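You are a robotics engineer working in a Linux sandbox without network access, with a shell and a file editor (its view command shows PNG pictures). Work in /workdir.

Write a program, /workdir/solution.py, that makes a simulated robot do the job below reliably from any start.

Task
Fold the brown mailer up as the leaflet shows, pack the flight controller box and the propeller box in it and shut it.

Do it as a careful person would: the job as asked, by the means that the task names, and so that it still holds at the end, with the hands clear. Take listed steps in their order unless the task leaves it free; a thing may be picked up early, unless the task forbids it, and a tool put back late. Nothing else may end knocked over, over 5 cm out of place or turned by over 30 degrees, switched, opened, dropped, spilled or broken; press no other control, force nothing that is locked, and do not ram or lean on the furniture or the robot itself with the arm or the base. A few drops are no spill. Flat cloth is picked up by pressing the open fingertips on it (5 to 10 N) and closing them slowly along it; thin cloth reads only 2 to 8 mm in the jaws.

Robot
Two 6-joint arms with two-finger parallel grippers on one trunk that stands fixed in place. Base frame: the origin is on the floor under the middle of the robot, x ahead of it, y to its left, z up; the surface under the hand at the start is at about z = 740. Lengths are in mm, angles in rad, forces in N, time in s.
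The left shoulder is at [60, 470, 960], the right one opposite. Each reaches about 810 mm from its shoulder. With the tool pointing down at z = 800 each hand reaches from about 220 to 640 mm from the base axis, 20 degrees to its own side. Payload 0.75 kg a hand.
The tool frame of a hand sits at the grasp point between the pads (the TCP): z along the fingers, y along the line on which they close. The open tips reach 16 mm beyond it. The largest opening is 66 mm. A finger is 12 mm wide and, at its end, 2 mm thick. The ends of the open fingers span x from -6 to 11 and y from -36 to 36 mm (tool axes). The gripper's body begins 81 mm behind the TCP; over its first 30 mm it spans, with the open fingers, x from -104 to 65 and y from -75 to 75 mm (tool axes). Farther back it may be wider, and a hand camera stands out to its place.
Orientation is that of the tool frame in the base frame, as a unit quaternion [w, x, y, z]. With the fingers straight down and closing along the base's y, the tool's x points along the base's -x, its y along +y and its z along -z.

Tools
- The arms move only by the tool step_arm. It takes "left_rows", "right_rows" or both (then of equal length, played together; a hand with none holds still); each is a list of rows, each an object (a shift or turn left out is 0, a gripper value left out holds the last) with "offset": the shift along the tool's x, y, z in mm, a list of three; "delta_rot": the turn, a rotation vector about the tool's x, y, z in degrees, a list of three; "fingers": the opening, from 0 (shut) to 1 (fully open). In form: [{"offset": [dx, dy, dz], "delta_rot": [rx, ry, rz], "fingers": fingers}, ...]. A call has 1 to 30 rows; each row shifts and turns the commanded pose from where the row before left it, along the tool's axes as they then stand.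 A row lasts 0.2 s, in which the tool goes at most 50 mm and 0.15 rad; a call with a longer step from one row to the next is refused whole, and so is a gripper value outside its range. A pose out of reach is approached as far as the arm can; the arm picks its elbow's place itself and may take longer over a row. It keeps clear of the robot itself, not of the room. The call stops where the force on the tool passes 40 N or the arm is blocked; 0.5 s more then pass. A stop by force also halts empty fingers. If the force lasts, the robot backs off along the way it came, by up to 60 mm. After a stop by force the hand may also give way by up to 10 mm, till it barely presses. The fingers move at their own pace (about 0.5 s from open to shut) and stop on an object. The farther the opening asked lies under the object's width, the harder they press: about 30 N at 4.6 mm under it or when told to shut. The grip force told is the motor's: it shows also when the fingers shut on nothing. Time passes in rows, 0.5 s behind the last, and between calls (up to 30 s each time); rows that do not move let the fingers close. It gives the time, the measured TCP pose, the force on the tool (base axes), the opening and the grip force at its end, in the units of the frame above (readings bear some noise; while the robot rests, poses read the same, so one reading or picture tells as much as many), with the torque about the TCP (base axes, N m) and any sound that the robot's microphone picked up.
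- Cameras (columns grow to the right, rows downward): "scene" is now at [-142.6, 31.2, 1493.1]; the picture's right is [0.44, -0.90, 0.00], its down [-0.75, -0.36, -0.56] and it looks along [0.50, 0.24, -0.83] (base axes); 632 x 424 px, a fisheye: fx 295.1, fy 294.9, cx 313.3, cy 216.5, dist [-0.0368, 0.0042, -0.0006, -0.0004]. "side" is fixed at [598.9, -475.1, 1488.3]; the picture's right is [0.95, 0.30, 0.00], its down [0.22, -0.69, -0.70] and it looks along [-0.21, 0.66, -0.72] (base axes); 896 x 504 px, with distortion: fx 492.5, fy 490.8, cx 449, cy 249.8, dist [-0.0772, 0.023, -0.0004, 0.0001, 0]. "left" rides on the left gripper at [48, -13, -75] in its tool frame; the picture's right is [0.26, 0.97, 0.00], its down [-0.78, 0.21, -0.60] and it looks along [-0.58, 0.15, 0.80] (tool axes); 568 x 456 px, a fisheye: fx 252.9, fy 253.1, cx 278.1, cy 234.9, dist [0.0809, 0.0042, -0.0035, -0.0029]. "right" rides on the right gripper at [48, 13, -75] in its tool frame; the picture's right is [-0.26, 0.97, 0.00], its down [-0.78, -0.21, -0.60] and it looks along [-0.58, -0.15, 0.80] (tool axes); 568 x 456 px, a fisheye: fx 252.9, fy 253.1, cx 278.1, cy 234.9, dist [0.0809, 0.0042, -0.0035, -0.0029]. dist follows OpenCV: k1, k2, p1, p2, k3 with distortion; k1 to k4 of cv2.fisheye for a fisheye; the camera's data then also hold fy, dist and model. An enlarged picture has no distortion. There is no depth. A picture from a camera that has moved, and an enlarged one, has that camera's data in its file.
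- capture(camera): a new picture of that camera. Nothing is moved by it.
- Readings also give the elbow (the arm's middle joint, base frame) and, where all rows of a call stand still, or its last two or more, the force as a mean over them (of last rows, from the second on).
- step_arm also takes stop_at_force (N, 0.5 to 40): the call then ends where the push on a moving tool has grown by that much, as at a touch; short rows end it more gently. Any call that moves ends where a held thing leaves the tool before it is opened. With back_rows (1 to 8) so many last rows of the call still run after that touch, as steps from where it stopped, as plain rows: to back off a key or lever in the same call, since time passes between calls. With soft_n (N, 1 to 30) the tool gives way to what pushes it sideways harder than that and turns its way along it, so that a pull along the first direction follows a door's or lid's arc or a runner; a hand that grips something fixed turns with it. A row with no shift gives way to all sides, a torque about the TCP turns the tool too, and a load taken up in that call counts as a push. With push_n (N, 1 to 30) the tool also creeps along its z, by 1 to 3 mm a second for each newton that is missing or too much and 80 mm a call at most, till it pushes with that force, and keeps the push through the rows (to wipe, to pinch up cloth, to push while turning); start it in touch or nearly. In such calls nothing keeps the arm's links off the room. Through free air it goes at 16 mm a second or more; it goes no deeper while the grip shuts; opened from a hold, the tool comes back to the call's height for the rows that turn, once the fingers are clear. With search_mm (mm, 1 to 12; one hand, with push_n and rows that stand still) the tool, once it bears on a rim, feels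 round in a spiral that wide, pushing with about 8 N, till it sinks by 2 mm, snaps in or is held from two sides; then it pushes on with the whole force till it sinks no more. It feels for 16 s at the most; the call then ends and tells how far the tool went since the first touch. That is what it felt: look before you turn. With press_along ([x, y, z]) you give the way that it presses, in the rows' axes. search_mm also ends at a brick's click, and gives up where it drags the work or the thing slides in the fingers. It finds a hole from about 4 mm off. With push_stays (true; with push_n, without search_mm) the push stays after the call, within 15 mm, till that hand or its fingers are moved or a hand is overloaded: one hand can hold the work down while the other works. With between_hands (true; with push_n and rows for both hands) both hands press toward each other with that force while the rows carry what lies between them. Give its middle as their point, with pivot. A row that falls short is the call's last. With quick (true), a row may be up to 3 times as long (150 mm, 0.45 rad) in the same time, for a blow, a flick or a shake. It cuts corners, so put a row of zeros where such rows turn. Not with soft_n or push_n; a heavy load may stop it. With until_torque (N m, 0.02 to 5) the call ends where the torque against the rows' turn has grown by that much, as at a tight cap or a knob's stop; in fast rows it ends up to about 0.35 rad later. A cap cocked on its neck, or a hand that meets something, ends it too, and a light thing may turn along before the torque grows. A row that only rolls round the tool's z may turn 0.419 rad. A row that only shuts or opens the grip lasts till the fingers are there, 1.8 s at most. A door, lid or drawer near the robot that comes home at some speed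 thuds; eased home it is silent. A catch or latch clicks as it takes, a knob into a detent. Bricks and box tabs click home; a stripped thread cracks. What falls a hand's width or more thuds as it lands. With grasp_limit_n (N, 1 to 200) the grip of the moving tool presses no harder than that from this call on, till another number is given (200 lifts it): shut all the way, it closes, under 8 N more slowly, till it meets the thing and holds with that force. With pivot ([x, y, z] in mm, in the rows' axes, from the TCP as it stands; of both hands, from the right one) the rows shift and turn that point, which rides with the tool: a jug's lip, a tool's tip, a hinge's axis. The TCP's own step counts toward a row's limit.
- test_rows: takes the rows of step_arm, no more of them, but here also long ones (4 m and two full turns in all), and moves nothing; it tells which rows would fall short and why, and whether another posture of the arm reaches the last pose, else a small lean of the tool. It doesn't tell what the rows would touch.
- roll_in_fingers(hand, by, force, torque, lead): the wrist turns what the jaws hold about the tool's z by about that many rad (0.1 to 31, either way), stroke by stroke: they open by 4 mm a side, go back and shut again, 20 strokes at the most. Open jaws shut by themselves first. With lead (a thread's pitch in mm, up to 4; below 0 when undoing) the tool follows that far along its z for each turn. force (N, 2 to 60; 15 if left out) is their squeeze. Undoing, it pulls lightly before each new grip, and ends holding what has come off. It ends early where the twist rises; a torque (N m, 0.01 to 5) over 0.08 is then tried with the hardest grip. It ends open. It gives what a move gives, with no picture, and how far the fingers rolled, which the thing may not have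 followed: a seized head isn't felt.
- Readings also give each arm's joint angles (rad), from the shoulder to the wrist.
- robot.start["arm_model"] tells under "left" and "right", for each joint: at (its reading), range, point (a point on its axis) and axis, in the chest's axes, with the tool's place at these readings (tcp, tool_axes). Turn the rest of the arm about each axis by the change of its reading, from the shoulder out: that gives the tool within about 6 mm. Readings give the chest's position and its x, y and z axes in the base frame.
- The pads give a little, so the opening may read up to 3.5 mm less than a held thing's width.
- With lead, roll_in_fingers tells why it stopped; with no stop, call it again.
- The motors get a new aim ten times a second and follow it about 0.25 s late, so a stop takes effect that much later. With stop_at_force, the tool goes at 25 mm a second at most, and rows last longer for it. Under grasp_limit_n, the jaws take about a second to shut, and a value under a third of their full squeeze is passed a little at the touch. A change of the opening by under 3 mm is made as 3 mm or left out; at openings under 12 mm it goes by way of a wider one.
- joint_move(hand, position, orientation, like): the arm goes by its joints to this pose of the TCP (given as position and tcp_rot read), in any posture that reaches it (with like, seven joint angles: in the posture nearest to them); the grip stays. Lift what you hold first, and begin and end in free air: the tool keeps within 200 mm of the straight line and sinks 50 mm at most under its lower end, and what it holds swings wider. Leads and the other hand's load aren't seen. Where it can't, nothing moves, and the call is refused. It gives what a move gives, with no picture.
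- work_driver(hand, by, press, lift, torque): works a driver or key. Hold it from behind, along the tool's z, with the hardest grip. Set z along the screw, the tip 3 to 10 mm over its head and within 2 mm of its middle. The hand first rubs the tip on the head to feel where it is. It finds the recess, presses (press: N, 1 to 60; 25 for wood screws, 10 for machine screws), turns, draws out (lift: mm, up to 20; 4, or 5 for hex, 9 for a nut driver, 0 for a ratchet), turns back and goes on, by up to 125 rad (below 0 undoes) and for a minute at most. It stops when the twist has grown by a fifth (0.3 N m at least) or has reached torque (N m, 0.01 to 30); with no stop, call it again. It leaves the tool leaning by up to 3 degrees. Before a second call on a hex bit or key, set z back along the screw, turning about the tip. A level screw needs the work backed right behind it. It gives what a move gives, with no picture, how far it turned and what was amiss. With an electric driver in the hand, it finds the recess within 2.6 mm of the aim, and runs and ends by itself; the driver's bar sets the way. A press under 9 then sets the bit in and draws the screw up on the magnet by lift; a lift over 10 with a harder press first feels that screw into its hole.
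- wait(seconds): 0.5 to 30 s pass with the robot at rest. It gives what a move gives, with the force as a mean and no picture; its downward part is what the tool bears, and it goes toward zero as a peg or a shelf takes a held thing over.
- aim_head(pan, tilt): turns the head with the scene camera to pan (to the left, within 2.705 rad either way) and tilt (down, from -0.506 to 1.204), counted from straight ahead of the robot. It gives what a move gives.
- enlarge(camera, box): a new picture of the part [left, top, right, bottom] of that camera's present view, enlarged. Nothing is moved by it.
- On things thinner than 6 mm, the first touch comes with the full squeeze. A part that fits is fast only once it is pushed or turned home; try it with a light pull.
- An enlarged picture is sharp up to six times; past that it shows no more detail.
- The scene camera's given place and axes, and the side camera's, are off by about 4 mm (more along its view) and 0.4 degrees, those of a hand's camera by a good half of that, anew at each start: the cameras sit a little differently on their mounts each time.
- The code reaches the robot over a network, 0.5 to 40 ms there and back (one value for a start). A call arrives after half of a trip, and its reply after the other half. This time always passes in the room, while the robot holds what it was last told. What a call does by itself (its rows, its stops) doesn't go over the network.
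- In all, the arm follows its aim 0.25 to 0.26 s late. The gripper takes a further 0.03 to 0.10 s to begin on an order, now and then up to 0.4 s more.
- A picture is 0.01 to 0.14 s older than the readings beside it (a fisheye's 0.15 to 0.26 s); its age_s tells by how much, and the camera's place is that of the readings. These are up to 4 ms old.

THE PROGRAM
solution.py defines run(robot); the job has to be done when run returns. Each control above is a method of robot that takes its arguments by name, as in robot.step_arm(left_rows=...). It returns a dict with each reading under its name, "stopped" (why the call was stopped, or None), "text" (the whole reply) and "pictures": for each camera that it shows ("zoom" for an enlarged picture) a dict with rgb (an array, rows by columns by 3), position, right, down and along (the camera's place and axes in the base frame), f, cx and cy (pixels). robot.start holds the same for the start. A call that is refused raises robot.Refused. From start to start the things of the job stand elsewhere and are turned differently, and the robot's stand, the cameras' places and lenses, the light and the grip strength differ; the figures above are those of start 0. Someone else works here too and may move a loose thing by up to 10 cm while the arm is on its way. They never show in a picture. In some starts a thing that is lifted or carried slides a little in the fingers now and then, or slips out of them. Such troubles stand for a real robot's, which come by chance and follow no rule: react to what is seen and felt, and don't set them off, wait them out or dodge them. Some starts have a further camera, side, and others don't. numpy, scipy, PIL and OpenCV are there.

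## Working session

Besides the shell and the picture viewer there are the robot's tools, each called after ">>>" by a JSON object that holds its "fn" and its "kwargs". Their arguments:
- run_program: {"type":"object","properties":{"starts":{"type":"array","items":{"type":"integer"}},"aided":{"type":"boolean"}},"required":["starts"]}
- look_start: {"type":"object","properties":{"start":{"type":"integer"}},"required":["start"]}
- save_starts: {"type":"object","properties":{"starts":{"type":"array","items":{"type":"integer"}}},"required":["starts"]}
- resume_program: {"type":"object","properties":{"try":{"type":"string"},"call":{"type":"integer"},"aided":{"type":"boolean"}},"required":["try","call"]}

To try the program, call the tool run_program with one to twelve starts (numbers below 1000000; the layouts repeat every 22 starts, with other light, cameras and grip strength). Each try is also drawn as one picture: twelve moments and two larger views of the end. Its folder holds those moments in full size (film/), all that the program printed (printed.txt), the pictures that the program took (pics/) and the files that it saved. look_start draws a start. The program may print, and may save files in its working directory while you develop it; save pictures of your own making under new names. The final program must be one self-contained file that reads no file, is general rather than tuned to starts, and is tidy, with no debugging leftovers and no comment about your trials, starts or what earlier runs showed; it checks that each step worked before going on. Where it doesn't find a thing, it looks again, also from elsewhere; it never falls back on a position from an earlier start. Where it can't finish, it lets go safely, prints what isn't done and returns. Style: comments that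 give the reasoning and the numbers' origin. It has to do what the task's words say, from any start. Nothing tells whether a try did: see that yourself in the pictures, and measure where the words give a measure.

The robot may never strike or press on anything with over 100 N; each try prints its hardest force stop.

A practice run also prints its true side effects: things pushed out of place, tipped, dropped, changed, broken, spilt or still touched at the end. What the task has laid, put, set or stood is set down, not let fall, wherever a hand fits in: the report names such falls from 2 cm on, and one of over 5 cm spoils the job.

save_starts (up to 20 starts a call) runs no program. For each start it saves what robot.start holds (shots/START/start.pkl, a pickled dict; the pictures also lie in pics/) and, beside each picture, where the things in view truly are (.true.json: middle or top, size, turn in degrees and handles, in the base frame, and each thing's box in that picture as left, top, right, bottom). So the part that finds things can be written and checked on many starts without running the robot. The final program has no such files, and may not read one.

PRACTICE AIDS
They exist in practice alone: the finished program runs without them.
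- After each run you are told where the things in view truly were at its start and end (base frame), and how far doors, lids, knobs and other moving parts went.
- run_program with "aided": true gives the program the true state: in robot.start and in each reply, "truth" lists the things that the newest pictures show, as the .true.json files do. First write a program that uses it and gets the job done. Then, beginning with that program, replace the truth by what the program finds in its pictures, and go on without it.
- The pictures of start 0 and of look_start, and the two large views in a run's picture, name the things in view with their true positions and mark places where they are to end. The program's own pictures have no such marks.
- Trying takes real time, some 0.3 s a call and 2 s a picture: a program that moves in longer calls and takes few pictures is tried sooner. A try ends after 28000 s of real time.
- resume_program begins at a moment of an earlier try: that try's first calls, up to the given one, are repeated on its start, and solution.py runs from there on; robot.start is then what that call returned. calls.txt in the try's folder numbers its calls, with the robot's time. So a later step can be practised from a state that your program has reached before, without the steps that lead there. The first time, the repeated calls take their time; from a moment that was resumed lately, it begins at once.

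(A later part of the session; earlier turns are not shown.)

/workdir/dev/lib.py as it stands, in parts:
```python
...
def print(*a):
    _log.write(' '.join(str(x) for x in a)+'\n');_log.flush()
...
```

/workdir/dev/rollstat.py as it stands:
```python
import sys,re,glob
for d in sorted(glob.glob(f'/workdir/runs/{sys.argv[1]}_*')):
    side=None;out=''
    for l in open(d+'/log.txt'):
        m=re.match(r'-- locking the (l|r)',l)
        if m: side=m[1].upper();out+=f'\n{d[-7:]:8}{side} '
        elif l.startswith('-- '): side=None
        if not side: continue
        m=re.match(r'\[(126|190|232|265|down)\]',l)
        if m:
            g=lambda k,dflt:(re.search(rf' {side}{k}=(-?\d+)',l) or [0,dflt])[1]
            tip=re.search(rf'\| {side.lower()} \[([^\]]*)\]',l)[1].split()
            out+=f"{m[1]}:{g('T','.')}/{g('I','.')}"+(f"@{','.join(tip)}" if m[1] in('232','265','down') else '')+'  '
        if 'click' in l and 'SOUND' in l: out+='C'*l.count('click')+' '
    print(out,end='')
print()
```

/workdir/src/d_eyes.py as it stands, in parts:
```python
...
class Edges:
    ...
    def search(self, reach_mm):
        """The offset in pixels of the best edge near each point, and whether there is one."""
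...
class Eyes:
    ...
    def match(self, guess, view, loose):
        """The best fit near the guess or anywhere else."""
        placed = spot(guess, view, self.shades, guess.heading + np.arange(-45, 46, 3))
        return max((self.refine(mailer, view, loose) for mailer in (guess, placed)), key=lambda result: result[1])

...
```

```bash
cd /workdir; cat dev/feas.py; cat dev/h.py
```

```text
"""reach margins of every step as the mailer's pose varies"""
from ts import S,np,types
import sys,pickle,traceback
S.trace=S.check=S.keep=lambda *a,**k:None;S.D=types.SimpleNamespace(stage=lambda n:0)
st=pickle.load(open('/workdir/shots/0/start.pkl','rb'))
class H(S.Hands):
    def __init__(s):
        s.reading=st;s.clicks=0;s.left,s.right=S.Arm('left',st),S.Arm('right',st);s.rec=[];s.now={};s.g={}
    def where(s,a): return s.now[a]
    def gap(s,a): return s.g.get(a,66)
    def grip(s,a): return 10
    def wait(s,t): pass
    def move(s,paths,*a,**k):
        fr=[f for f in traceback.extract_stack()[:-1] if '/src/' in f.filename]
        tag=' '.join(f'{f.name}:{f.lineno}' for f in fr if f.name not in('go','<lambda>','persist'))
        for arm,path in paths.items():
            for i,p in enumerate(path):
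                if 'go_away' not in tag: s.rec.append((arm,p.place,p.axes,tag+f'#{i}'))
                s.now[arm]=(p.place,p.axes);q=arm.solve(p.place,p.axes);arm.force=p.force
                if q is not None: arm.q=q
                if p.gap is not None: s.g[arm]=p.gap
        s.clicks+=2
def record(step,ang,pose=(372,84,-90)):
    h=H();E=types.SimpleNamespace(mailer=S.Mailer(*pose,ang),hand_view=lambda a:None,fix=lambda a:0,see=lambda *a:0)
    def look(ex=None,view=None,within=180): E.mailer.angles|={k:v for k,v in (ex or {}).items() if k!='lid' or within<100}
    E.look=look;F=[c for c in S.__dict__.values() if isinstance(c,type) and issubclass(c,S.Worker)][-1](h,E);F.go_away(*F.arms)
    step(F);m=S.Mailer(*pose)
    return [(a,m.local(p),m.axes.T@r,t) for a,p,r,t in h.rec]
def margins(rec,pose):
    m=S.Mailer(*pose);best={'joint':(9,''),'body':(999,''),'reach':(999,'')}
    for a,p,r,t in rec:
        p,r=m.origin+m.axes@p,m.axes@r;w=p-S.HAND*r[:,2];q=a.solve(p,r)
        if q is None: j=(-1,a.name[0]+' far')
        else:
            d=np.minimum(q-S.JOINT_RANGE[:,0],S.JOINT_RANGE[:,1]-q);j=(d.min(),f'{a.name[0]}{d.argmin()}')
        low=p[0]+np.minimum(S.BULK[:,0]*r[0],S.BULK[:,1]*r[0]).sum(axis=1).min()
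        b=min(w[0]-212+max(0,w[2]-950),low-190+max(0,p[2]-800))
        for k,v in(('joint',(j[0],j[1]+' '+t)),('body',(b,a.name[0]+' '+t))):
            if v[0]<best[k][0]: best[k]=v
    return best
walls={'back':85,'front':88,'lid':-25,'left wing':18}
ears=walls|{f'{s} {e} ear':92 for s in('left','right') for e in('front','back')}
def tray(lid,**k): return ears|{f'{s} {p}':a for s in('left','right') for p,a in(('outer',90),('top',80),('inner',100))}|{'back':90,'lid':lid}|k
STEPS={'lift':(lambda F:F.lift_back_wall(),{}),'back':(lambda F:F.fold_wall(S.BACK,57),{'back':42}),'back2':(lambda F:F.fold_wall(S.BACK,61),{'back':82}),'front':(lambda F:F.fold_wall(S.FRONT,53),{'back':85,'lid':-25}),
 'earsL':(lambda F:F.fold_ears_on(F.left),walls),'earsR':(lambda F:F.fold_ears_on(F.right),walls|{'front':74,'back':70}),
 'rollL':(lambda F:F.roll_side(F.left),ears),'rollR':(lambda F:F.roll_side(F.right),ears)}
for lid in(-36,-17,5):
    STEPS[f'lidL{lid}']=(lambda F:F.fold_lid_parts_on(F.left),tray(lid))
    STEPS[f'lidR{lid}']=(lambda F:F.fold_lid_parts_on(F.right),tray(lid,flap=70))
    STEPS[f'tuck{lid}']=(lambda F:F.tuck(),tray(lid,flap=70))
def pack(F,arm):
    b=F.boxes[arm];b.place=S.vec(*b.parking[:2],740);b.match=lambda v,m,*a:(0,m,0);F.holds=lambda a:True;F.glance=lambda *a:False
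    F.go(arm,[F.at(arm,(240,100,S.LOW),(-90,14,90))]);F.hands.rec.clear();F.take_to_tray(arm)
STEPS['packR']=(lambda F:pack(F,F.right),tray(-25));STEPS['packL']=(lambda F:pack(F,F.left),tray(-25))
STEPS['reR']=(lambda F:F.roll_side(F.right),ears|{'right outer':52,'right top':34,'right inner':70});STEPS['reL']=(lambda F:F.roll_side(F.left),ears|{'left outer':52,'left top':34,'left inner':70})
STEPS['drag']=(lambda F:F.drag(F.left,S.vec(0,0,0),0),tray(-25))
import os
YS=eval(os.environ.get('YS','72,84,96'))
if __name__=='__main__':
  for name in [n for n in STEPS if not sys.argv[1:] or any(n.startswith(a) for a in sys.argv[1:])]:
    rec=record(*STEPS[name]);rec=[r for i,r in enumerate(rec) if i==0 or np.abs(r[1]-rec[i-1][1]).max()+100*np.abs(r[2]-rec[i-1][2]).max()>.5]
    print('==',name,len(rec));seen={}
    for x in eval(os.environ.get("XS","358,372,385")):
        print(f'x{x}',end=' ')
        for y in YS:
            for h in(-96,-90,-84):
                b=margins(rec,(x,y,h));print(f'{b["joint"][0]*100:3.0f}/{b["body"][0]:3.0f}',end=' ')
                if b['joint'][0]<.04: seen[b['joint'][1]]=seen.get(b['joint'][1],0)+1
                if b['body'][0]<-15: seen['B'+b['body'][1]]=seen.get('B'+b['body'][1],0)+1
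            print('|',end='')
        print()
    for k,v in seen.items(): print('    ',v,k)

# ---- dev harness ----
import threading, os, pickle, time, traceback, builtins
np.set_printoptions(precision=1, suppress=True, linewidth=200)
def trace(*a):
    with open('log.txt','a') as f: builtins.print(*[round(float(x),2) if isinstance(x,(float,np.floating)) else x for x in a],file=f)
SHORT={'front wall':'front','back wall':'back','outer wall':'outer','wall top':'top','inner wall':'inner','lid wing':'wing','tuck flap':'flap','lid flap':'flap'}
def ab(n): return ''.join(w[0] for w in n.split()).upper() if ' ' in n else n
class Proxy:
    def __init__(s,r,n): s.r=r;s.n=n;s.start=r.start;s.Refused=r.Refused;s.things=[];s.t=0
    def __getattr__(s,name):
        f=getattr(s.r,name)
        def call(**k):
            s.n+=1;r=f(**k);t=r.get('truth');s.t=r.get('time_s',s.t)
            if t and r.get('pictures'): s.things=t['things'] if isinstance(t,dict) else t
            if r.get('stopped'): trace('  STOP call',s.n,r['stopped'])
            if name=='step_arm' and any(w in r.get('text','') for w in('short','reach','meet','could not')): trace('  SHORT call',s.n,[l[:300] for l in r['text'].split('\n') if any(w in l for w in('short','reach','meet','could not'))])
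            if 'click' in r.get('text','') or 'thud' in r.get('text',''): trace('  SOUND call',s.n,[l for l in r['text'].split('\n') if 'click' in l or 'thud' in l])
            return r
        return call
    def truth(s):
        ang={};M=None;other={}
        for x in s.things:
            n=x['name']
            if n=='brown mailer': M=x
            elif 'now' in x and n.startswith('brown'):
                n=n[13:]
                for a,b in SHORT.items(): n=n.replace(a,b)
                ang[n]=x['now']
            elif n.endswith(' box'): other[n]=x
        return M,ang,other
class Dev:
    def __init__(s,robot,watch,state=None):
        global check,D
        t=threading.Timer(watch,lambda:os._exit(3));t.daemon=True;t.start();D=s;s.k=0;s.t0=time.time()
        st=pickle.load(open(state,'rb')) if state else None
        s.r=Proxy(robot,st['n'] if st else 0);check=s.check;s.side='side' in robot.start.get('pictures',{}) or bool(st and st['side'])
        s.H=Hands.__new__(Hands)
        if st:
            s.H.robot,s.H.reading,s.H.clicks=s.r,st['reading'],0
            for h in('left','right'):
                a=Arm.__new__(Arm);a.__dict__.update(st[h]);setattr(s.H,h,a)
            s.E=Eyes.__new__(Eyes);s.E.__dict__.update(st['eyes']);s.E.hands,s.E.robot=s.H,s.r;s.E.mailer=Mailer(*st['mailer']);s.E.wide=View(st['wide'])
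            if 'shades' not in st['eyes']:
                s.E.wide.locate(s.E.setup);w,k=(im[95:190,60:250] for im in warmth_map(s.E.wide));s.E.shades=np.percentile(w[k],[25,93]);s.E.mailer.angles=dict.fromkeys(CREASES,0.)
        else:
            s.H=Hands(s.r);s.E=Eyes(s.H)
        if st: s.E.mailer.angles={c:a if abs(a)>2.5 or c in('lid',) and st['mailer'][3]['back']>5 else 0. for c,a in s.E.mailer.angles.items()}
        s.F=WORKER(s.H,s.E)
        if st:
            s.E.__dict__.setdefault('fixed',set());s.F.locked=[getattr(s.H,n) for n in st.get('locked',[])];s.F.short=st.get('short',0.)
    def save(s,tag,v):
        m=s.E.mailer;pickle.dump(dict(pic=v.picture,place=v.place,axes=v.axes,q=v.q,read_tool=v.read_tool,arm=v.arm and v.arm.name,setup=s.E.setup,shades=s.E.shades,est=(*m.origin[:2],m.heading,dict(m.angles)),fixed=s.E.fixed,truth=s.r.truth()),open(f'{tag}{s.r.n:04d}.pkl','wb'))
    def stage(s,name):
        m=s.E.mailer
        pickle.dump(dict(n=s.r.n,reading=s.H.reading,left=s.H.left.__dict__,right=s.H.right.__dict__,side=s.side,locked=[a.name for a in s.F.locked],short=s.F.short,wide=s.E.wide.picture,mailer=(*m.origin[:2],m.heading,m.angles),
            eyes={k:v for k,v in s.E.__dict__.items() if k not in('hands','robot','mailer','wide')}),open(f'st_{name}.pkl','wb'))
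        trace(f'== stage {name} call {s.r.n} t{s.r.t:.0f} real {time.time()-s.t0:.0f}')
    def check(s,tag,half=190,z=40,side=False):
        v=s.E.head_view(s.E.mailer.origin+s.E.mailer.axes@vec(0,20,z),half);M,ang,other=s.r.truth();ims=[v.picture['rgb']]
        if side and s.side:
            if not hasattr(s,'sv'): s.sv=s.r.capture(camera='side')['pictures']['side']
            w=View(s.sv);w.locate(np.zeros(30));p=s.E.mailer.origin+z*Z;c=w.project(p);k=half*s.sv['f']/np.linalg.norm(p-w.place)
            ims.append(s.r.enlarge(camera='side',box=[int(x) for x in np.r_[np.clip(c-k,0,[896,504]),np.clip(c+k,0,[896,504])]])['pictures']['zoom']['rgb'])
            M2,a2,o2=s.r.truth();M=M or M2;ang=a2|ang;other=o2|other
        for im in ims:
            im=cv2.resize(np.ascontiguousarray(im[...,::-1]),(420,420),interpolation=cv2.INTER_AREA);cv2.putText(im,tag,(4,16),0,.55,(0,255,255),1,cv2.LINE_AA);cv2.imwrite(f'chk{s.k:03d}.png',im);s.k+=1
        pickle.dump(dict(pic=v.picture,setup=s.E.setup,shades=s.E.shades,fixed=s.E.fixed,est=(*s.E.mailer.origin[:2],s.E.mailer.heading,s.E.mailer.angles),M=M,ang=ang,other=other,tag=tag,reading={k:x for k,x in s.H.reading.items() if k!='truth'}),open(f'obs{s.r.n:04d}.pkl','wb'))
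        s.ang=ang;s.M=M
        trace(f'[{tag}]',M and f"M{M['centre']} y{M['yaw']} t{M['tilt']}",' '.join(f'{ab(n)}={ang[n]:.0f}' for n in CREASES if abs(ang.get(n,0))>1.5 and not(n[-3:] in('ear','ter','top','ner') and abs(ang[n]-(81 if n[-1]=='p' else 99 if n[-3:]=='ner' else 90))<1.6)),s.tips())
    def told(s):
        M,ang,other=s.r.truth()
        return f"\n      true M{M['centre'][:2]} {M['yaw']} "+' '.join(f'{ab(n)}={ang[n]:.0f}' for n in CREASES if abs(ang.get(n,0))>2.5) if M else ''
    def tips(s):
        out=''
        for a in s.F.arms:
            p=s.F.tip(a);want=s.E.mailer.local(a.true_pose(a.q)[0])*vec(a.side,1,1)
            if p[0]<300: out+=f" | {a.name[0]} {p.round(0)} e{(p-want).round(0)} F{(s.E.mailer.axes.T@np.array(s.H.reading[a.name+'_contact_force'])*vec(a.side,1,1)).round(0)} g{s.H.gap(a):.0f}"
        return out.replace('.','').replace('  ',' ')
    def do(s,*steps):
        try:
            for f in steps:
                (getattr(s.F,f) if isinstance(f,str) else f)();s.stage(f if isinstance(f,str) else f.__name__)
        except Exception:
            trace(traceback.format_exc(limit=-4));s.check('ERR')

def probe(arm,*poses):
    rows=[];p0,r0=arm.command
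    for P in poses:
        q=arm.joints_for(P.place,P.axes)
        if q is None: return 'no IK'
        p,r=arm.chain(q)[:2];rows.append({'offset':(r0.T@(p-TIP*r[:,2]-p0+TIP*r0[:,2])).tolist(),'delta_rot':np.degrees(rotvec_of(r0.T@r)).tolist()});p0,r0=p,r
    return D.r.r.test_rows(**{arm.name+'_rows':rows})['text']

def angle(name):
    v=D.E.head_view(D.E.mailer.origin+D.E.mailer.axes@(PANELS[name].pivot*1.3+vec(0,PANELS[name].outline[:,1].mean(),0)),60);return D.r.truth()[1].get(name)

def keep(rgb):
    cv2.imwrite(f'chk{D.k:03d}.png',cv2.resize(np.ascontiguousarray(rgb[...,::-1]),(420,420),interpolation=cv2.INTER_AREA));D.k+=1
```

```bash
cd /workdir; tail -45 runs/057_start200/calls.txt | cut -c1-200 | paste -sd'|' ; python3 dev/rollstat.py 056 | tail -30; python3 dev/rollstat.py 054 | tail -30
```

```text
336 749.3 s enlarge|337 753.5 s step_arm|338 755.0 s step_arm|339 757.0 s step_arm|340 758.9 s step_arm|341 760.4 s step_arm|342 762.8 s step_arm|343 765.2 s step_arm|344 765.2 s enlarge|345 772.2 s step_arm|346 773.0 s step_arm|347 774.1 s wait|348 774.1 s capture|349 776.2 s step_arm|350 777.4 s step_arm|351 781.2 s step_arm|352 784.6 s step_arm|353 785.4 s step_arm|354 792.0 s step_arm|355 794.0 s step_arm|356 794.7 s step_arm|357 794.8 s enlarge|358 795.5 s enlarge|359 796.7 s step_arm|360 797.5 s step_arm|361 797.5 s enlarge|362 798.1 s enlarge|363 799.4 s step_arm|364 800.2 s step_arm|365 800.2 s enlarge|366 800.9 s enlarge|367 802.3 s step_arm|368 803.0 s step_arm|369 803.1 s enlarge|370 803.8 s enlarge|371 805.2 s step_arm|372 805.9 s step_arm|373 806.0 s enlarge|374 806.5 s enlarge|375 807.7 s step_arm|376 808.5 s step_arm|377 808.5 s enlarge|378 809.0 s enlarge|379 810.5 s step_arm|380 811.4 s step_arm


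start10 L 126:12/28  190:64/38  232:98/47@78,7,27  265:69/109@92,4,31  CC down:./.@91,3,18  
start10 R 126:9/32  190:66/40  232:98/48@77,6,24  265:70/105@89,1,29  CC down:./.@91,-1,23  
start11 L 126:12/27  190:63/37  232:89/55@78,4,28  265:71/104@89,2,30  CC down:./.@90,0,18  
start11 R 126:18/14  190:./16  232:99/41@76,5,29  265:./.@92,4,29  CC down:./.@91,-1,16  
start17 L 126:20/14  190:70/31  232:96/51@78,3,24  265:73/.@87,1,27  CC down:./.@91,-4,12  
start17 R 126:21/15  190:84/14  232:99/44@76,5,27  265:71/103@88,3,30  CC down:./.@91,-2,15  
start23 L 126:26/10  190:70/30  232:98/47@79,3,25  265:69/109@91,3,31  CC down:./.@90,3,20  
start23 R 126:20/14  190:./15  232:99/45@78,6,28  265:74/.@88,3,29  CC down:./.@91,1,15  
start33 L 126:18/17  190:72/27  232:98/48@79,4,27  265:73/.@88,2,29  CC down:./.@91,-1,16  
start33 R 126:18/15  190:./17  232:99/44@77,6,26  265:71/103@88,3,30  CC down:./.@91,-1,17  
start36 L 126:25/9  190:69/34  232:98/49@79,7,26  265:70/105@92,5,31  CC down:./.@93,2,18  
start36 R 126:18/17  190:./19  232:99/44@77,6,24  265:70/108@92,8,35  CC down:./.@91,3,21  
start38 L 126:22/14  190:70/35  232:98/48@78,6,24  265:75/96@89,4,26  CC down:./.@93,-1,10  
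start38 R 126:18/17  190:./17  232:99/46@78,5,25  265:76/95@87,2,29  CC down:./.@90,-3,11  
start41 L 126:22/12  190:69/30  232:98/48@78,2,26  265:71/104@88,1,31  CC down:./.@89,-1,17  
start41 R 126:23/12  190:89/12  232:99/45@78,6,25  265:74/.@89,4,26  CC down:./.@92,2,13  
start42 L 126:21/14  190:69/30  232:./67@79,4,26  265:70/107@90,4,32  down:73/107@91,1,18  down:77/103@90,0,16  CC down:./.@90,1,18  
start42 R 126:22/12  190:89/12  232:99/46@77,5,26  265:74/.@87,3,27  CC down:./.@90,-1,12  
start47 L 126:20/18  190:68/33  232:./66@78,2,28  265:70/108@92,3,32  down:79/101@92,1,18  CC down:./.@91,3,20  
start47 R 126:22/10  190:./11  232:99/40@75,7,26  265:74/.@88,4,28  CC down:./.@91,1,14  
start56 L 126:22/10  190:86/11  232:99/45@76,5,26  265:74/.@87,3,29  CC down:./.@90,-1,12  
start56 R 126:22/12  190:86/11  232:99/44@77,5,25  265:70/107@92,8,35  CC down:./.@91,3,17  
_start6 L 126:14/25  190:69/36  232:98/49@79,4,26  265:73/.@87,2,28  CC down:./.@91,-1,13  
_start6 R 126:14/24  190:74/30  232:98/44@77,4,26  265:72/101@90,2,28  CC down:./.@93,0,12  
```

```bash
cd /workdir; for r in 054 053 050; do echo == $r; for d in runs/${r}_*; do grep -E '^\[(190|232)\]' $d/log.txt | sed -E 's/M\[[^]]*\] y[-0-9]* t[0-9]* //; s/(front|back|lid|flap|LW|RW)=-?[0-9]+ ?//g' | python3 -c "
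import sys,re
for i,l in enumerate(sys.stdin):
    side='r' if i<2 else 'l'
    if i>3: break
    if side=='r' and i==1: continue
    a=l.split('|')[0].strip(); t=[p for p in l.split('|')[1:] if p.strip().startswith(side)]
    if side=='r': a=re.sub(r' L[A-Z]+=-?\d+','',a)
    print('${d##*start}',side,a,t[0].strip() if t else '')
"; done; done | cut -c1-150 | head -80
```

```text
== 054
10 r [190] M[374.0, 85.0, 741.0] y-91.0 t0 RFE=94 RBE=94 r [ 43 -12  3] e[0 0 0] F[-2 1 18] g0
10 l [190] M[371.0, 90.0, 741.0] y-90.0 t0 RFE=94 RBE=94 RT=66 RI=40 l [ 41 -10  4] e[ 2 1 -0] F[-2 1 20] g0
10 l [232] M[371.0, 90.0, 741.0] y-90.0 t0 RT=98 RI=48 l [ 41 -10  4] e[ 2 1 -0] F[-1 1 21] g0
11 r [190] M[379.0, 82.0, 741.0] y-91.0 t0 RFE=94 RBE=96 r [44 -9 2] e[1 0 0] F[ 0 -1 16] g0
11 l [190] M[378.0, 87.0, 741.0] y-90.0 t0 RFE=94 RBE=96 RI=16 l [ 40 -16  3] e[2 0 0] F[-2 2 18] g0
11 l [232] M[378.0, 87.0, 741.0] y-90.0 t0 RFE=94 RBE=95 RT=99 RI=41 l [ 40 -16  3] e[2 0 0] F[-1 2 17] g0
17 r [190] M[372.0, 88.0, 741.0] y-90.0 t0 RFE=94 RBE=97 r [ 43 -10  4] e[ 1 -0 -0] F[-1 -0 17] g0
17 l [190] M[370.0, 94.0, 741.0] y-89.0 t0 RFE=95 RBE=97 RT=84 RI=14 l [ 40 -12  3] e[3 0 0] F[-2 2 17] g0
17 l [232] M[370.0, 94.0, 741.0] y-89.0 t0 RFE=94 RBE=96 RT=99 RI=44 l [ 40 -12  3] e[ 3 -0 0] F[-3 1 16] g0
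23 r [190] M[369.0, 81.0, 741.0] y-91.0 t0 RFE=94 r [ 41 -11  3] e[ 0 -0 -0] F[-2 1 22] g0
23 l [190] M[368.0, 82.0, 741.0] y-89.0 t0 RFE=94 RI=15 l [ 41 -16  3] e[ 1 0 -0] F[-1 2 20] g0
23 l [232] M[368.0, 82.0, 741.0] y-89.0 t0 RFE=94 RT=99 RI=45 l [ 41 -16  3] e[ 1 0 -0] F[ 0 1 21] g0
33 r [190] M[381.0, 78.0, 741.0] y-92.0 t0 RFE=94 r [ 43 -11  2] e[1 0 0] F[-1 0 18] g0
33 l [190] M[378.0, 83.0, 741.0] y-91.0 t0 RFE=94 RBE=92 RI=17 l [ 40 -13  3] e[ 2 -0 -0] F[-2 1 20] g0
33 l [232] M[378.0, 83.0, 741.0] y-91.0 t0 RFE=94 RT=99 RI=44 l [ 40 -13  3] e[ 2 -0 -0] F[-2 1 20] g0
36 r [190] M[377.0, 75.0, 741.0] y-93.0 t0 RFE=95 RBE=92 r [ 46 -13  1] e[ 4 -0 0] F[-2 1 9] g0
36 l [190] M[375.0, 80.0, 741.0] y-92.0 t0 RFE=94 RBE=92 RI=19 l [ 40 -13  3] e[ 0 0 -0] F[-0 -0 21] g0
36 l [232] M[375.0, 80.0, 741.0] y-92.0 t0 RFE=94 RBE=92 RT=99 RI=44 l [ 40 -13  3] e[-0 0 -0] F[ 0 -1 21] g0
38 r [190] M[375.0, 87.0, 741.0] y-92.0 t0 RFE=94 RBE=98 r [ 45 -13  1] e[ 6 -1 -0] F[-1 0 10] g0
38 l [190] M[371.0, 91.0, 741.0] y-91.0 t0 RFE=96 RBE=98 RI=17 l [ 43 -12  3] e[ 1 0 -0] F[-2 1 20] g0
38 l [232] M[371.0, 92.0, 741.0] y-91.0 t0 RFE=94 RBE=96 RT=99 RI=46 l [ 42 -12  3] e[ 1 0 -0] F[-2 -0 19] g0
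41 r [190] M[366.0, 85.0, 741.0] y-93.0 t0 RFE=95 RBE=97 r [43 -9 2] e[ 1 1 -0] F[ 0 -1 19] g0
41 l [190] M[364.0, 88.0, 741.0] y-92.0 t0 RFE=96 RBE=97 RT=89 RI=12 l [ 40 -14  3] e[ 2 -0 0] F[-3 1 19] g0
41 l [232] M[364.0, 88.0, 741.0] y-92.0 t0 RFE=94 RBE=96 RT=99 RI=45 l [ 40 -14  3] e[ 2 -0 0] F[-2 2 18] g0
42 r [190] M[378.0, 83.0, 741.0] y-93.0 t0 RFE=94 r [ 43 -10  3] e[ 1 0 -0] F[-1 1 19] g0
42 l [190] M[377.0, 86.0, 741.0] y-93.0 t0 LT=79 RFE=94 RBE=92 RT=89 RI=12 l [ 41 -14  3] e[ 1 -0 -0] F[-3 2 20] g0
42 l [232] M[377.0, 86.0, 741.0] y-93.0 t0 LT=79 RFE=94 RT=99 RI=46 l [ 41 -14  3] e[ 1 -0 -0] F[-2 2 19] g0
47 r [190] M[368.0, 82.0, 741.0] y-90.0 t0 RFE=94 RBE=97 r [ 43 -10  1] e[ 2 -0 0] F[-3 1 16] g0
47 l [190] M[368.0, 85.0, 741.0] y-89.0 t0 LT=79 RFE=95 RBE=97 RI=11 l [ 41 -12  3] e[ 2 1 -0] F[-1 1 18] g0
47 l [232] M[368.0, 85.0, 741.0] y-89.0 t0 LT=79 RFE=94 RBE=97 RT=99 RI=40 l [ 41 -12  3] e[ 2 1 -0] F[-0 -0 20] g0
56 r [190] M[371.0, 92.0, 741.0] y-90.0 t0 RFE=95 RBE=98 r [ 44 -13  1] e[ 0 0 -0] F[-1 0 18] g0
56 l [190] M[369.0, 96.0, 741.0] y-89.0 t0 RFE=95 RBE=97 RT=86 RI=11 l [ 39 -15  3] e[1 0 0] F[-1 0 20] g0
56 l [232] M[369.0, 97.0, 741.0] y-89.0 t0 RFE=95 RBE=95 RT=99 RI=44 l [ 39 -15  3] e[1 0 0] F[-1 2 19] g0
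6 r [190] M[370.0, 78.0, 741.0] y-91.0 t0 RFE=94 RBE=98 r [ 42 -12  3] e[ 1 0 -0] F[-3 1 18] g0
6 l [190] M[367.0, 82.0, 741.0] y-90.0 t0 RFE=95 RBE=98 RT=74 RI=30 l [ 40 -11  4] e[ 2 0 -0] F[-1 1 18] g0
6 l [232] M[366.0, 82.0, 741.0] y-90.0 t0 RFE=92 RBE=94 RT=98 RI=44 l [ 40 -11  4] e[ 2 0 -0] F[-1 2 19] g0
== 053
== 050
0 r [190] M[373.0, 83.0, 741.0] y-93.0 t0 RFE=94 r [ 44 -10  3] e[1 0 0] F[-1 0 18] g0
0 l [232] M[374.0, 81.0, 741.0] y-94.0 t0 LFE=95 LBE=93 LT=99 LI=43 RFE=94 l [78 5 26] e[ 3 4 -1] F[ 3 -2 4] g42
0 l [190] M[373.0, 83.0, 741.0] y-92.0 t0 RFE=94 RI=31 l [ 43 -14  2] e[ 1 1 -0] F[-2 0 20] g0
1 r [190] M[371.0, 89.0, 741.0] y-93.0 t0 RFE=94 r [ 43 -11  3] e[ 1 -0 -0] F[-2 1 17] g0
1 l [190] M[369.0, 92.0, 741.0] y-91.0 t0 LI=97 RFE=94 RI=26 l [ 41 -13  3] e[ 1 0 -0] F[-3 1 18] g0
1 l [232] M[369.0, 92.0, 741.0] y-91.0 t0 LI=97 RFE=94 RT=99 RI=45 l [ 41 -13  3] e[ 1 0 -0] F[-2 1 19] g0
12 r [190] M[370.0, 89.0, 741.0] y-91.0 t0 RFE=94 RBE=92 r [ 44 -11  2] e[ 1 0 -0] F[-3 1 16] g0
12 l [190] M[366.0, 96.0, 741.0] y-91.0 t0 RFE=94 RT=25 RI=86 l [ 40 -11  3] e[1 1 0] F[-2 -0 19] g0
12 l [232] M[366.0, 96.0, 741.0] y-91.0 t0 RO=88 RT=20 RI=124 l [ 40 -11  3] e[1 1 0] F[-0 -0 21] g0
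13 r [190] M[366.0, 83.0, 741.0] y-90.0 t0 RFE=95 RBE=98 r [ 44 -12  2] e[1 0 0] F[-1 1 19] g0
13 l [190] M[362.0, 89.0, 741.0] y-89.0 t0 RFE=95 RBE=98 RT=91 RI=14 l [ 40 -13  4] e[1 1 0] F[-2 -1 21] g0
13 l [232] M[362.0, 89.0, 741.0] y-89.0 t0 RFE=95 RBE=95 RT=99 RI=45 l [ 40 -13  4] e[1 1 0] F[-1 -0 20] g0
14 r [190] M[373.0, 83.0, 741.0] y-90.0 t0 RFE=94 RBE=97 r [ 43 -13  1] e[ 0 0 -0] F[-2 0 19] g0
14 l [190] M[370.0, 86.0, 741.0] y-89.0 t0 RFE=95 RBE=97 RO=88 RT=87 RI=15 l [ 41 -12  3] e[ 2 -0 -0] F[-1 0 17] g0
14 l [232] M[370.0, 86.0, 741.0] y-89.0 t0 RFE=94 RBE=96 RT=99 RI=43 l [ 41 -12  3] e[ 2 -0 -0] F[-1 -1 17] g0
16 r [190] M[376.0, 93.0, 741.0] y-91.0 t0 RFE=94 RBE=98 r [ 44 -12  2] e[ 1 0 -0] F[-1 -1 19] g0
16 l [190] M[371.0, 97.0, 741.0] y-89.0 t0 RFE=94 RBE=98 RI=25 l [ 42 -12  3] e[ 2 -0 0] F[-2 0 19] g0
16 l [232] M[371.0, 98.0, 741.0] y-89.0 t0 RFE=94 RBE=96 RT=99 RI=46 l [ 42 -12  3] e[ 2 -0 0] F[-2 0 19] g0
19 r [190] M[364.0, 83.0, 741.0] y-91.0 t0 RFE=94 RBE=98 r [ 44 -11  2] e[0 1 0] F[-1 -0 19] g0
19 l [190] M[363.0, 86.0, 741.0] y-90.0 t0 RFE=95 RBE=98 RT=88 RI=14 l [ 41 -14  3] e[ 2 -0 0] F[-2 3 19] g0
19 l [232] M[363.0, 87.0, 741.0] y-90.0 t0 RFE=94 RBE=96 RT=99 RI=44 l [ 41 -14  3] e[ 2 -0 0] F[-2 1 18] g0
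20 r [190] M[374.0, 86.0, 741.0] y-92.0 t0 RFE=94 RBE=98 r [ 43 -12  3] e[ 1 -0 -0] F[-1 -0 17] g0
20 l [190] M[372.0, 90.0, 741.0] y-91.0 t0 RFE=94 RBE=98 RI=27 l [ 41 -15  3] e[ 1 -0 -0] F[-1 2 20] g0
20 l [232] M[372.0, 90.0, 741.0] y-91.0 t0 RFE=94 RBE=95 RT=99 RI=47 l [ 41 -15  3] e[ 1 -0 -0] F[-2 2 20] g0
3 r [190] M[365.0, 82.0, 741.0] y-90.0 t0 RFE=94 RBE=92 r [43 -9 1] e[ 0 0 -0] F[-1 1 17] g0
3 l [190] M[362.0, 86.0, 741.0] y-89.0 t0 RFE=94 RBE=92 RT=75 RI=28 l [ 40 -14  3] e[ 1 -0 -0] F[-2 1 22] g0
3 l [232] M[362.0, 86.0, 741.0] y-89.0 t0 RFE=93 RBE=92 RT=99 RI=43 l [ 40 -14  3] e[ 1 -0 -0] F[-1 0 22] g0
5 r [190] M[379.0, 94.0, 741.0] y-92.0 t0 RFE=94 RBE=96 r [ 43 -12  3] e[ 0 1 -0] F[ 1 -2 20] g0
5 l [190] M[378.0, 96.0, 741.0] y-91.0 t0 RFE=95 RBE=96 RT=94 RI=14 l [ 41 -13  4] e[ 1 -0 0] F[-2 2 20] g0
5 l [232] M[378.0, 96.0, 741.0] y-91.0 t0 RFE=94 RBE=96 RT=99 RI=44 l [ 41 -13  4] e[ 1 -0 0] F[-2 0 20] g0
7 r [190] M[375.0, 81.0, 741.0] y-90.0 t0 RFE=94 RBE=98 r [ 45 -11  2] e[ 1 -0 0] F[-1 0 17] g0
7 l [190] M[373.0, 89.0, 741.0] y-90.0 t0 RFE=94 RBE=98 RO=88 RT=88 RI=14 l [ 39 -14  3] e[ 4 -0 -0] F[-2 0 17] g0
7 l [232] M[373.0, 89.0, 741.0] y-90.0 t0 RFE=94 RBE=96 RT=99 RI=43 l [ 40 -14  3] e[ 4 -0 -0] F[-2 0 18] g0
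9 r [190] M[374.0, 85.0, 741.0] y-91.0 t0 RFE=94 RBE=96 r [ 46 -15  2] e[ 1 0 -0] F[-0 -1 19] g0
9 l [190] M[372.0, 92.0, 741.0] y-89.0 t0 RFE=94 RBE=96 RO=88 RT=79 RI=27 l [ 40 -12  5] e[ 2 1 -0] F[-2 1 18] g0
9 l [232] M[372.0, 92.0, 741.0] y-89.0 t0 RFE=94 RBE=96 RT=99 RI=42 l [ 40 -12  5] e[ 2 1 -0] F[-2 -0 18] g0grep: runs/053_start0/log.txt: No such file or directory
```

```bash
cd /workdir; cat > dev/rs2.py <<'E'
import sys,re,glob
for d in sorted(glob.glob(f'/workdir/runs/{sys.argv[1]}_*')):
    side=None;out=''
    for l in open(d+'/log.txt'):
        m=re.match(r'-- locking the (l|r)',l)
        if m: side=m[1].upper();out+=f'\n{d.split("start")[1]:4}{side} '
        elif l.startswith('-- '): side=None
        if not side: continue
        m=re.match(r'\[(\d+|down)\]',l)
        if m and m[1] in sys.argv[2:]:
            g=lambda k,dflt:(re.search(rf' {side}{k}=(-?\d+)',l) or [0,dflt])[1]
            t=re.search(rf'\| {side.lower()} \[([^\]]*)\] e\[([^\]]*)\] F\[([^\]]*)\] g(\d+)',l)
            j=lambda s:','.join(s.split())
            out+=f"{m[1]}:{g('O','90')}/{g('T','81')}/{g('I','99')} @{j(t[1])} e{j(t[2])} F{j(t[3])} g{t[4]}".ljust(52)
        if 'click' in l and 'SOUND' in l: out+='C'*l.count('click')+' '
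    print(out,end='')
print()
E
python3 dev/rs2.py 054 190 232 | sort -k2,2 -s; python3 dev/rs2.py 050 190 232| sort -k2,2 -s
```

```text
6   L 190:90/69/36 @83,2,57 e4,1,-2 F0,-1,5 g45           232:90/98/49 @79,4,26 e4,3,-0 F1,-2,3 g42           CC 
6   R 190:90/74/30 @82,2,56 e3,1,-3 F3,-2,4 g45           232:90/98/44 @77,4,26 e2,4,0 F3,-1,2 g43            CC 
10  L 190:90/64/38 @82,4,59 e3,4,-0 F1,2,4 g45            232:90/98/47 @78,7,27 e3,6,1 F3,-2,4 g42            CC 
11  L 190:90/63/37 @84,2,59 e5,1,-0 F1,1,5 g46            232:88/89/55 @78,4,28 e3,3,2 F1,-1,4 g43            CC 
17  L 190:90/70/31 @83,2,58 e4,2,-1 F1,-0,7 g45           232:90/96/51 @78,3,24 e3,2,-2 F1,-2,3 g42           CC 
23  L 190:90/70/30 @81,3,58 e3,3,-1 F1,1,5 g45            232:90/98/47 @79,3,25 e4,2,-1 F2,-2,3 g43           CC 
33  L 190:90/72/27 @83,4,59 e4,3,-0 F1,2,4 g44            232:90/98/48 @79,4,27 e4,3,1 F2,-2,4 g42            CC 
36  L 190:90/69/34 @84,6,58 e5,5,-1 F2,1,6 g45            232:90/98/49 @79,7,26 e4,6,-1 F2,-1,4 g43           CC 
38  L 190:90/70/35 @82,6,57 e4,5,-2 F2,2,6 g45            232:90/98/48 @78,6,24 e3,5,-2 F2,-1,3 g42           CC 
41  L 190:90/69/30 @83,3,60 e4,2,1 F1,0,7 g45             232:90/98/48 @78,2,26 e3,1,-0 F1,-2,3 g42           CC 
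42  L 190:90/69/30 @83,5,59 e4,4,0 F2,1,5 g45             232:88/81/67 @79,4,26 e4,3,-0 F2,-2,3 g42           CC 
47  L 190:90/68/33 @82,3,59 e3,2,0 F2,-0,5 g45            232:88/81/66 @78,2,28 e3,2,1 F3,-2,3 g42            CC 
56  L 190:90/86/11 @81,4,58 e2,3,-1 F1,1,3 g45            232:90/99/45 @76,5,26 e1,4,-0 F2,-2,3 g43           CC 
10  R 190:90/66/40 @81,4,56 e2,3,-2 F4,-2,4 g45           232:90/98/48 @77,6,24 e2,5,-2 F4,-3,3 g42           CC 
11  R 190:90/81/16 @81,2,58 e2,1,-1 F4,-3,3 g45           232:90/99/41 @76,5,29 e1,4,3 F4,-2,4 g42            CC 
17  R 190:90/84/14 @81,4,59 e2,3,-0 F7,-3,4 g46           232:90/99/44 @76,5,27 e1,5,1 F5,-2,3 g43            CC 
23  R 190:90/81/15 @82,4,59 e3,3,-0 F5,-3,3 g45           232:90/99/45 @78,6,28 e3,5,2 F4,-3,3 g42            CC 
33  R 190:90/81/17 @82,3,56 e3,3,-3 F6,-3,4 g45           232:90/99/44 @77,6,26 e2,5,0 F4,-1,2 g42            CC 
36  R 190:90/81/19 @81,3,55 e2,3,-4 F5,-3,4 g45           232:90/99/44 @77,6,24 e2,5,-2 F5,-2,2 g42           CC 
38  R 190:90/81/17 @82,4,57 e3,3,-2 F5,-3,3 g45           232:90/99/46 @78,5,25 e3,4,-1 F4,-2,2 g43           CC 
41  R 190:90/89/12 @82,4,55 e3,3,-3 F6,-3,4 g45           232:90/99/45 @78,6,25 e3,6,-1 F4,-1,2 g42           CC 
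42  R 190:90/89/12 @82,3,56 e3,3,-3 F5,-1,4 g45           232:90/99/46 @77,5,26 e2,5,-0 F4,-2,3 g43           CC 
47  R 190:90/81/11 @80,4,58 e1,3,-0 F5,-3,4 g45           232:90/99/40 @75,7,26 e-0,6,0 F4,-2,3 g43           CC 
56  R 190:90/86/11 @81,3,57 e2,3,-2 F6,-5,4 g45           232:90/99/44 @77,5,25 e2,4,-1 F6,-3,3 g42           CC 

0   L 190:86/81/12 @87,2,63 e4,1,1 F3,-0,9 g35            
0   L 190:84/86/19 @86,1,59 e2,-0,-3 F-2,3,0 g36          232:90/99/43 @78,5,26 e3,4,-1 F3,-2,4 g42           CC 
1   L 190:86/85/20 @86,-1,60 e2,-2,-2 F-2,2,0 g36         232:90/98/47 @79,4,25 e4,3,-1 F1,-2,4 g44           CC 
3   L 190:87/68/37 @85,-0,61 e1,-1,-1 F-2,1,4 g36         232:90/98/47 @78,5,27 e3,4,1 F2,-2,4 g43            CC 
5   L 190:86/93/13 @89,0,58 e6,-0,-3 F0,1,3 g36           232:90/98/50 @80,4,24 e4,3,-2 F2,-3,4 g42           CC 
7   L 190:88/70/36 @86,-0,60 e2,-1,-2 F-2,2,2 g36         232:90/98/48 @79,4,26 e3,3,-0 F2,-1,3 g44           CC 
9   L 190:88/90/12 @86,2,60 e2,1,-1 F-2,3,1 g36           232:90/99/47 @78,6,26 e2,5,-0 F2,-2,4 g42           CC 
0   R 190:90/81/31 @86,-1,56 e2,-1,-6 F4,-2,2 g36         232:90/98/49 @77,5,24 e2,4,-2 F4,-2,3 g42           CC 
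1   R 190:90/81/26 @86,0,58 e2,-0,-4 F4,-2,4 g36          232:90/99/45 @78,6,25 e2,5,-1 F6,-3,4 g42           CC 
3   R 190:90/75/28 @84,0,58 e1,-1,-4 F2,-3,4 g36          232:90/99/43 @78,6,25 e2,5,-1 F4,-2,4 g42           CC 
5   R 190:90/94/14 @86,3,56 e3,2,-6 F5,-3,4 g36           232:90/99/44 @77,7,23 e2,6,-3 F5,-3,3 g42           CC 
7   R 190:88/88/14 @85,1,58 e1,-0,-4 F5,-2,3 g36          232:90/99/43 @76,7,27 e1,6,1 F4,-1,3 g42            CC 
9   R 190:88/79/27 @84,-0,57 e0,-1,-5 F5,-3,3 g36         232:90/99/42 @77,6,26 e2,6,0 F4,-2,3 g42            CC 
12  L 190:87/78/18 @84,-1,63 e0,-2,1 F-1,1,5 g36          232:90/99/45 @76,3,27 e1,2,1 F1,-2,3 g42            CC 
13  L 190:87/64/37 @84,1,63 e1,1,1 F-1,1,3 g36            232:90/98/48 @79,7,28 e4,6,2 F1,-2,3 g43            CC 
14  L 190:88/74/26 @85,1,61 e2,-0,-1 F-2,-0,4 g36         232:90/99/46 @79,5,26 e4,4,-0 F2,-1,3 g42           CC 
16  L 190:88/92/15 @88,3,58 e4,2,-4 F-2,2,0 g36           232:90/98/48 @80,8,25 e5,7,-1 F1,-3,3 g43           CC 
19  L 190:88/78/15 @85,1,63 e2,0,1 F-1,0,5 g36            232:90/99/45 @78,4,25 e3,3,-1 F2,-1,4 g44           CC 
20  L 190:88/72/35 @85,-0,59 e2,-1,-3 F-3,2,2 g36         232:90/98/48 @79,3,26 e3,2,-0 F2,-2,4 g43           CC 
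12  R 190:90/25/86 @86,0,59 e2,-1,-3 F5,-3,4 g36          232:88/20/124 @78,6,26 e3,5,-0 F5,-2,3 g42          
12  R 190:90/33/71 @75,-2,70 e-9,-2,8 F5,-6,15 g35        232:88/44/107 @78,6,20 e3,5,-6 F5,-2,1 g42          
12  R 190:86/34/71 @77,-7,70 e-6,-7,8 F6,-6,13 g36        232:88/46/108 @81,4,23 e5,3,-3 F5,-2,2 g42          
12  R 190:90/34/71 @75,-3,70 e-9,-4,8 F4,-5,14 g35        232:88/44/104 @76,6,23 e1,5,-3 F5,-2,3 g42          
13  R 190:90/91/14 @85,1,56 e2,-0,-6 F5,-3,4 g36          232:90/99/45 @78,7,24 e3,6,-2 F4,-2,3 g41           CC 
14  R 190:88/87/15 @85,0,58 e2,-0,-4 F4,-3,4 g36          232:90/99/43 @77,6,27 e2,5,1 F4,-2,3 g42            CC 
16  R 190:90/81/25 @85,1,56 e1,0,-5 F4,-4,5 g36           232:90/99/46 @78,7,25 e3,6,-1 F3,-2,4 g43           CC 
19  R 190:90/88/14 @85,1,58 e2,-0,-4 F4,-4,4 g36          232:90/99/44 @78,6,27 e3,5,1 F4,-2,3 g42            CC 
20  R 190:90/81/27 @86,1,57 e2,-0,-4 F5,-4,3 g36          232:90/99/47 @78,6,25 e2,5,-1 F5,-3,3 g42           CC 
```

```bash
cd /workdir; python3 dev/rs2.py 054 down | cut -c1-200 | grep -E '^(42|47|11|6) '; python3 dev/rs2.py 050 down | grep -E '^12 ' | cut -c1-200; for r in $(ls runs | cut -c1-3 | sort -u | tail -16); do ls runs/${r}_*/log.txt >/dev/null 2>&1 && python3 dev/rs2.py $r down 2>/dev/null| awk -v r=$r 'gsub(/down:/,"")>=2{print r,$0}' | cut -c1-190; done | head -40
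```

```text
11  L CC down:90/81/99 @90,0,18 e-0,0,2 F-1,2,10 g10         
11  R CC down:90/81/99 @91,-1,16 e1,-1,0 F-1,1,10 g10        
42  L down:90/73/107 @91,1,18 e1,1,2 F-2,2,10 g10         down:90/77/103 @90,0,16 e-0,0,0 F-4,4,12 g10        CC down:90/81/99 @90,1,18 e-0,1,2 F-4,5,18 g9          
42  R CC down:90/81/99 @90,-1,12 e0,-1,-4 F-7,3,10 g10       
47  L down:90/79/101 @92,1,18 e2,1,2 F-0,1,12 g10         CC down:90/81/99 @91,3,20 e1,3,4 F-1,3,16 g10          
47  R CC down:90/81/99 @91,1,14 e1,1,-2 F-4,3,12 g11         
6   L CC down:90/81/99 @91,-1,13 e1,-1,-3 F-5,4,8 g10        
6   R CC down:90/81/99 @93,0,12 e3,0,-4 F-4,3,10 g10         
12  L CC down:90/81/99 @91,0,17 e1,0,1 F-1,2,10 g10          
12  R down:90/60/119 @91,3,19 e1,3,3 F-3,3,11 g9          down:90/60/120 @90,1,17 e-0,1,1 F-4,3,11 g9         down:90/60/119 @88,2,22 e-2,2,6 F-7,5,18 g9         
12  R down:90/61/119 @90,-1,9 e-0,-1,-7 F-7,3,10 g10      down:90/60/119 @89,-2,6 e-1,-2,-10 F-8,4,13 g10     down:90/61/119 @89,-1,11 e-1,-1,-5 F-8,5,17 g10     
12  R down:90/61/119 @90,-5,11 e0,-5,-5 F-5,2,11 g10      down:90/61/119 @89,-5,10 e-1,-5,-6 F-8,3,12 g10     down:90/61/119 @89,-4,13 e-1,-4,-3 F-10,4,17 g10    
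12  R down:90/61/119 @89,-0,12 e-1,-0,-4 F-8,3,10 g10     down:90/61/119 @88,-2,11 e-2,-2,-5 F-7,3,11 g10     down:90/61/119 @88,-0,15 e-2,-0,-1 F-10,5,18 g9     
048 0   L 90/72/108 @92,2,17 e2,2,1 F-0,2,11 g10         90/67/113 @91,1,18 e1,1,2 F-0,3,16 g10         90/68/112 @90,-0,17 e0,-0,1 F-3,4,13 g10       
048 0   L 90/67/113 @91,3,19 e1,3,3 F0,3,13 g10          90/65/115 @91,4,20 e1,4,4 F-2,4,15 g9          90/65/115 @91,3,22 e1,3,6 F-2,3,20 g9          
048 16  L 90/72/108 @91,1,17 e1,1,1 F0,3,11 g10          90/74/106 @90,1,18 e-0,1,2 F-2,5,11 g10        90/73/107 @90,1,18 e-0,1,2 F-2,4,16 g9         
048 16  L 90/74/106 @91,-3,11 e1,-3,-5 F-1,3,12 g10      90/76/104 @90,-2,9 e0,-2,-7 F-3,4,13 g10       90/76/104 @90,-2,11 e0,-2,-5 F-4,4,16 g9       
048 16  L 90/75/105 @92,-4,10 e2,-4,-6 F-2,2,12 g10      90/77/103 @92,-4,9 e2,-4,-7 F-4,5,12 g10       90/78/103 @92,-2,12 e2,-2,-4 F-4,5,17 g10      
048 16  L 90/76/104 @93,-2,10 e3,-2,-6 F-1,3,11 g10      90/76/104 @92,-4,8 e2,-4,-8 F-2,3,12 g10       90/77/104 @92,-2,11 e2,-2,-5 F-3,6,16 g10      
048 20  L 90/79/101 @92,-3,13 e2,-3,-3 F-3,1,11 g10      CC 90/81/99 @91,-3,12 e1,-3,-4 F-3,5,12 g10       
050 12  R 90/60/119 @91,3,19 e1,3,3 F-3,3,11 g9          90/60/120 @90,1,17 e-0,1,1 F-4,3,11 g9         90/60/119 @88,2,22 e-2,2,6 F-7,5,18 g9         
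050 12  R 90/61/119 @90,-1,9 e-0,-1,-7 F-7,3,10 g10      90/60/119 @89,-2,6 e-1,-2,-10 F-8,4,13 g10     90/61/119 @89,-1,11 e-1,-1,-5 F-8,5,17 g10     
050 12  R 90/61/119 @90,-5,11 e0,-5,-5 F-5,2,11 g10      90/61/119 @89,-5,10 e-1,-5,-6 F-8,3,12 g10     90/61/119 @89,-4,13 e-1,-4,-3 F-10,4,17 g10    
050 12  R 90/61/119 @89,-0,12 e-1,-0,-4 F-8,3,10 g10     90/61/119 @88,-2,11 e-2,-2,-5 F-7,3,11 g10     90/61/119 @88,-0,15 e-2,-0,-1 F-10,5,18 g9     
054 42  L 90/73/107 @91,1,18 e1,1,2 F-2,2,10 g10         90/77/103 @90,0,16 e-0,0,0 F-4,4,12 g10        CC 90/81/99 @90,1,18 e-0,1,2 F-4,5,18 g9          
054 47  L 90/79/101 @92,1,18 e2,1,2 F-0,1,12 g10         CC 90/81/99 @91,3,20 e1,3,4 F-1,3,16 g10          
```

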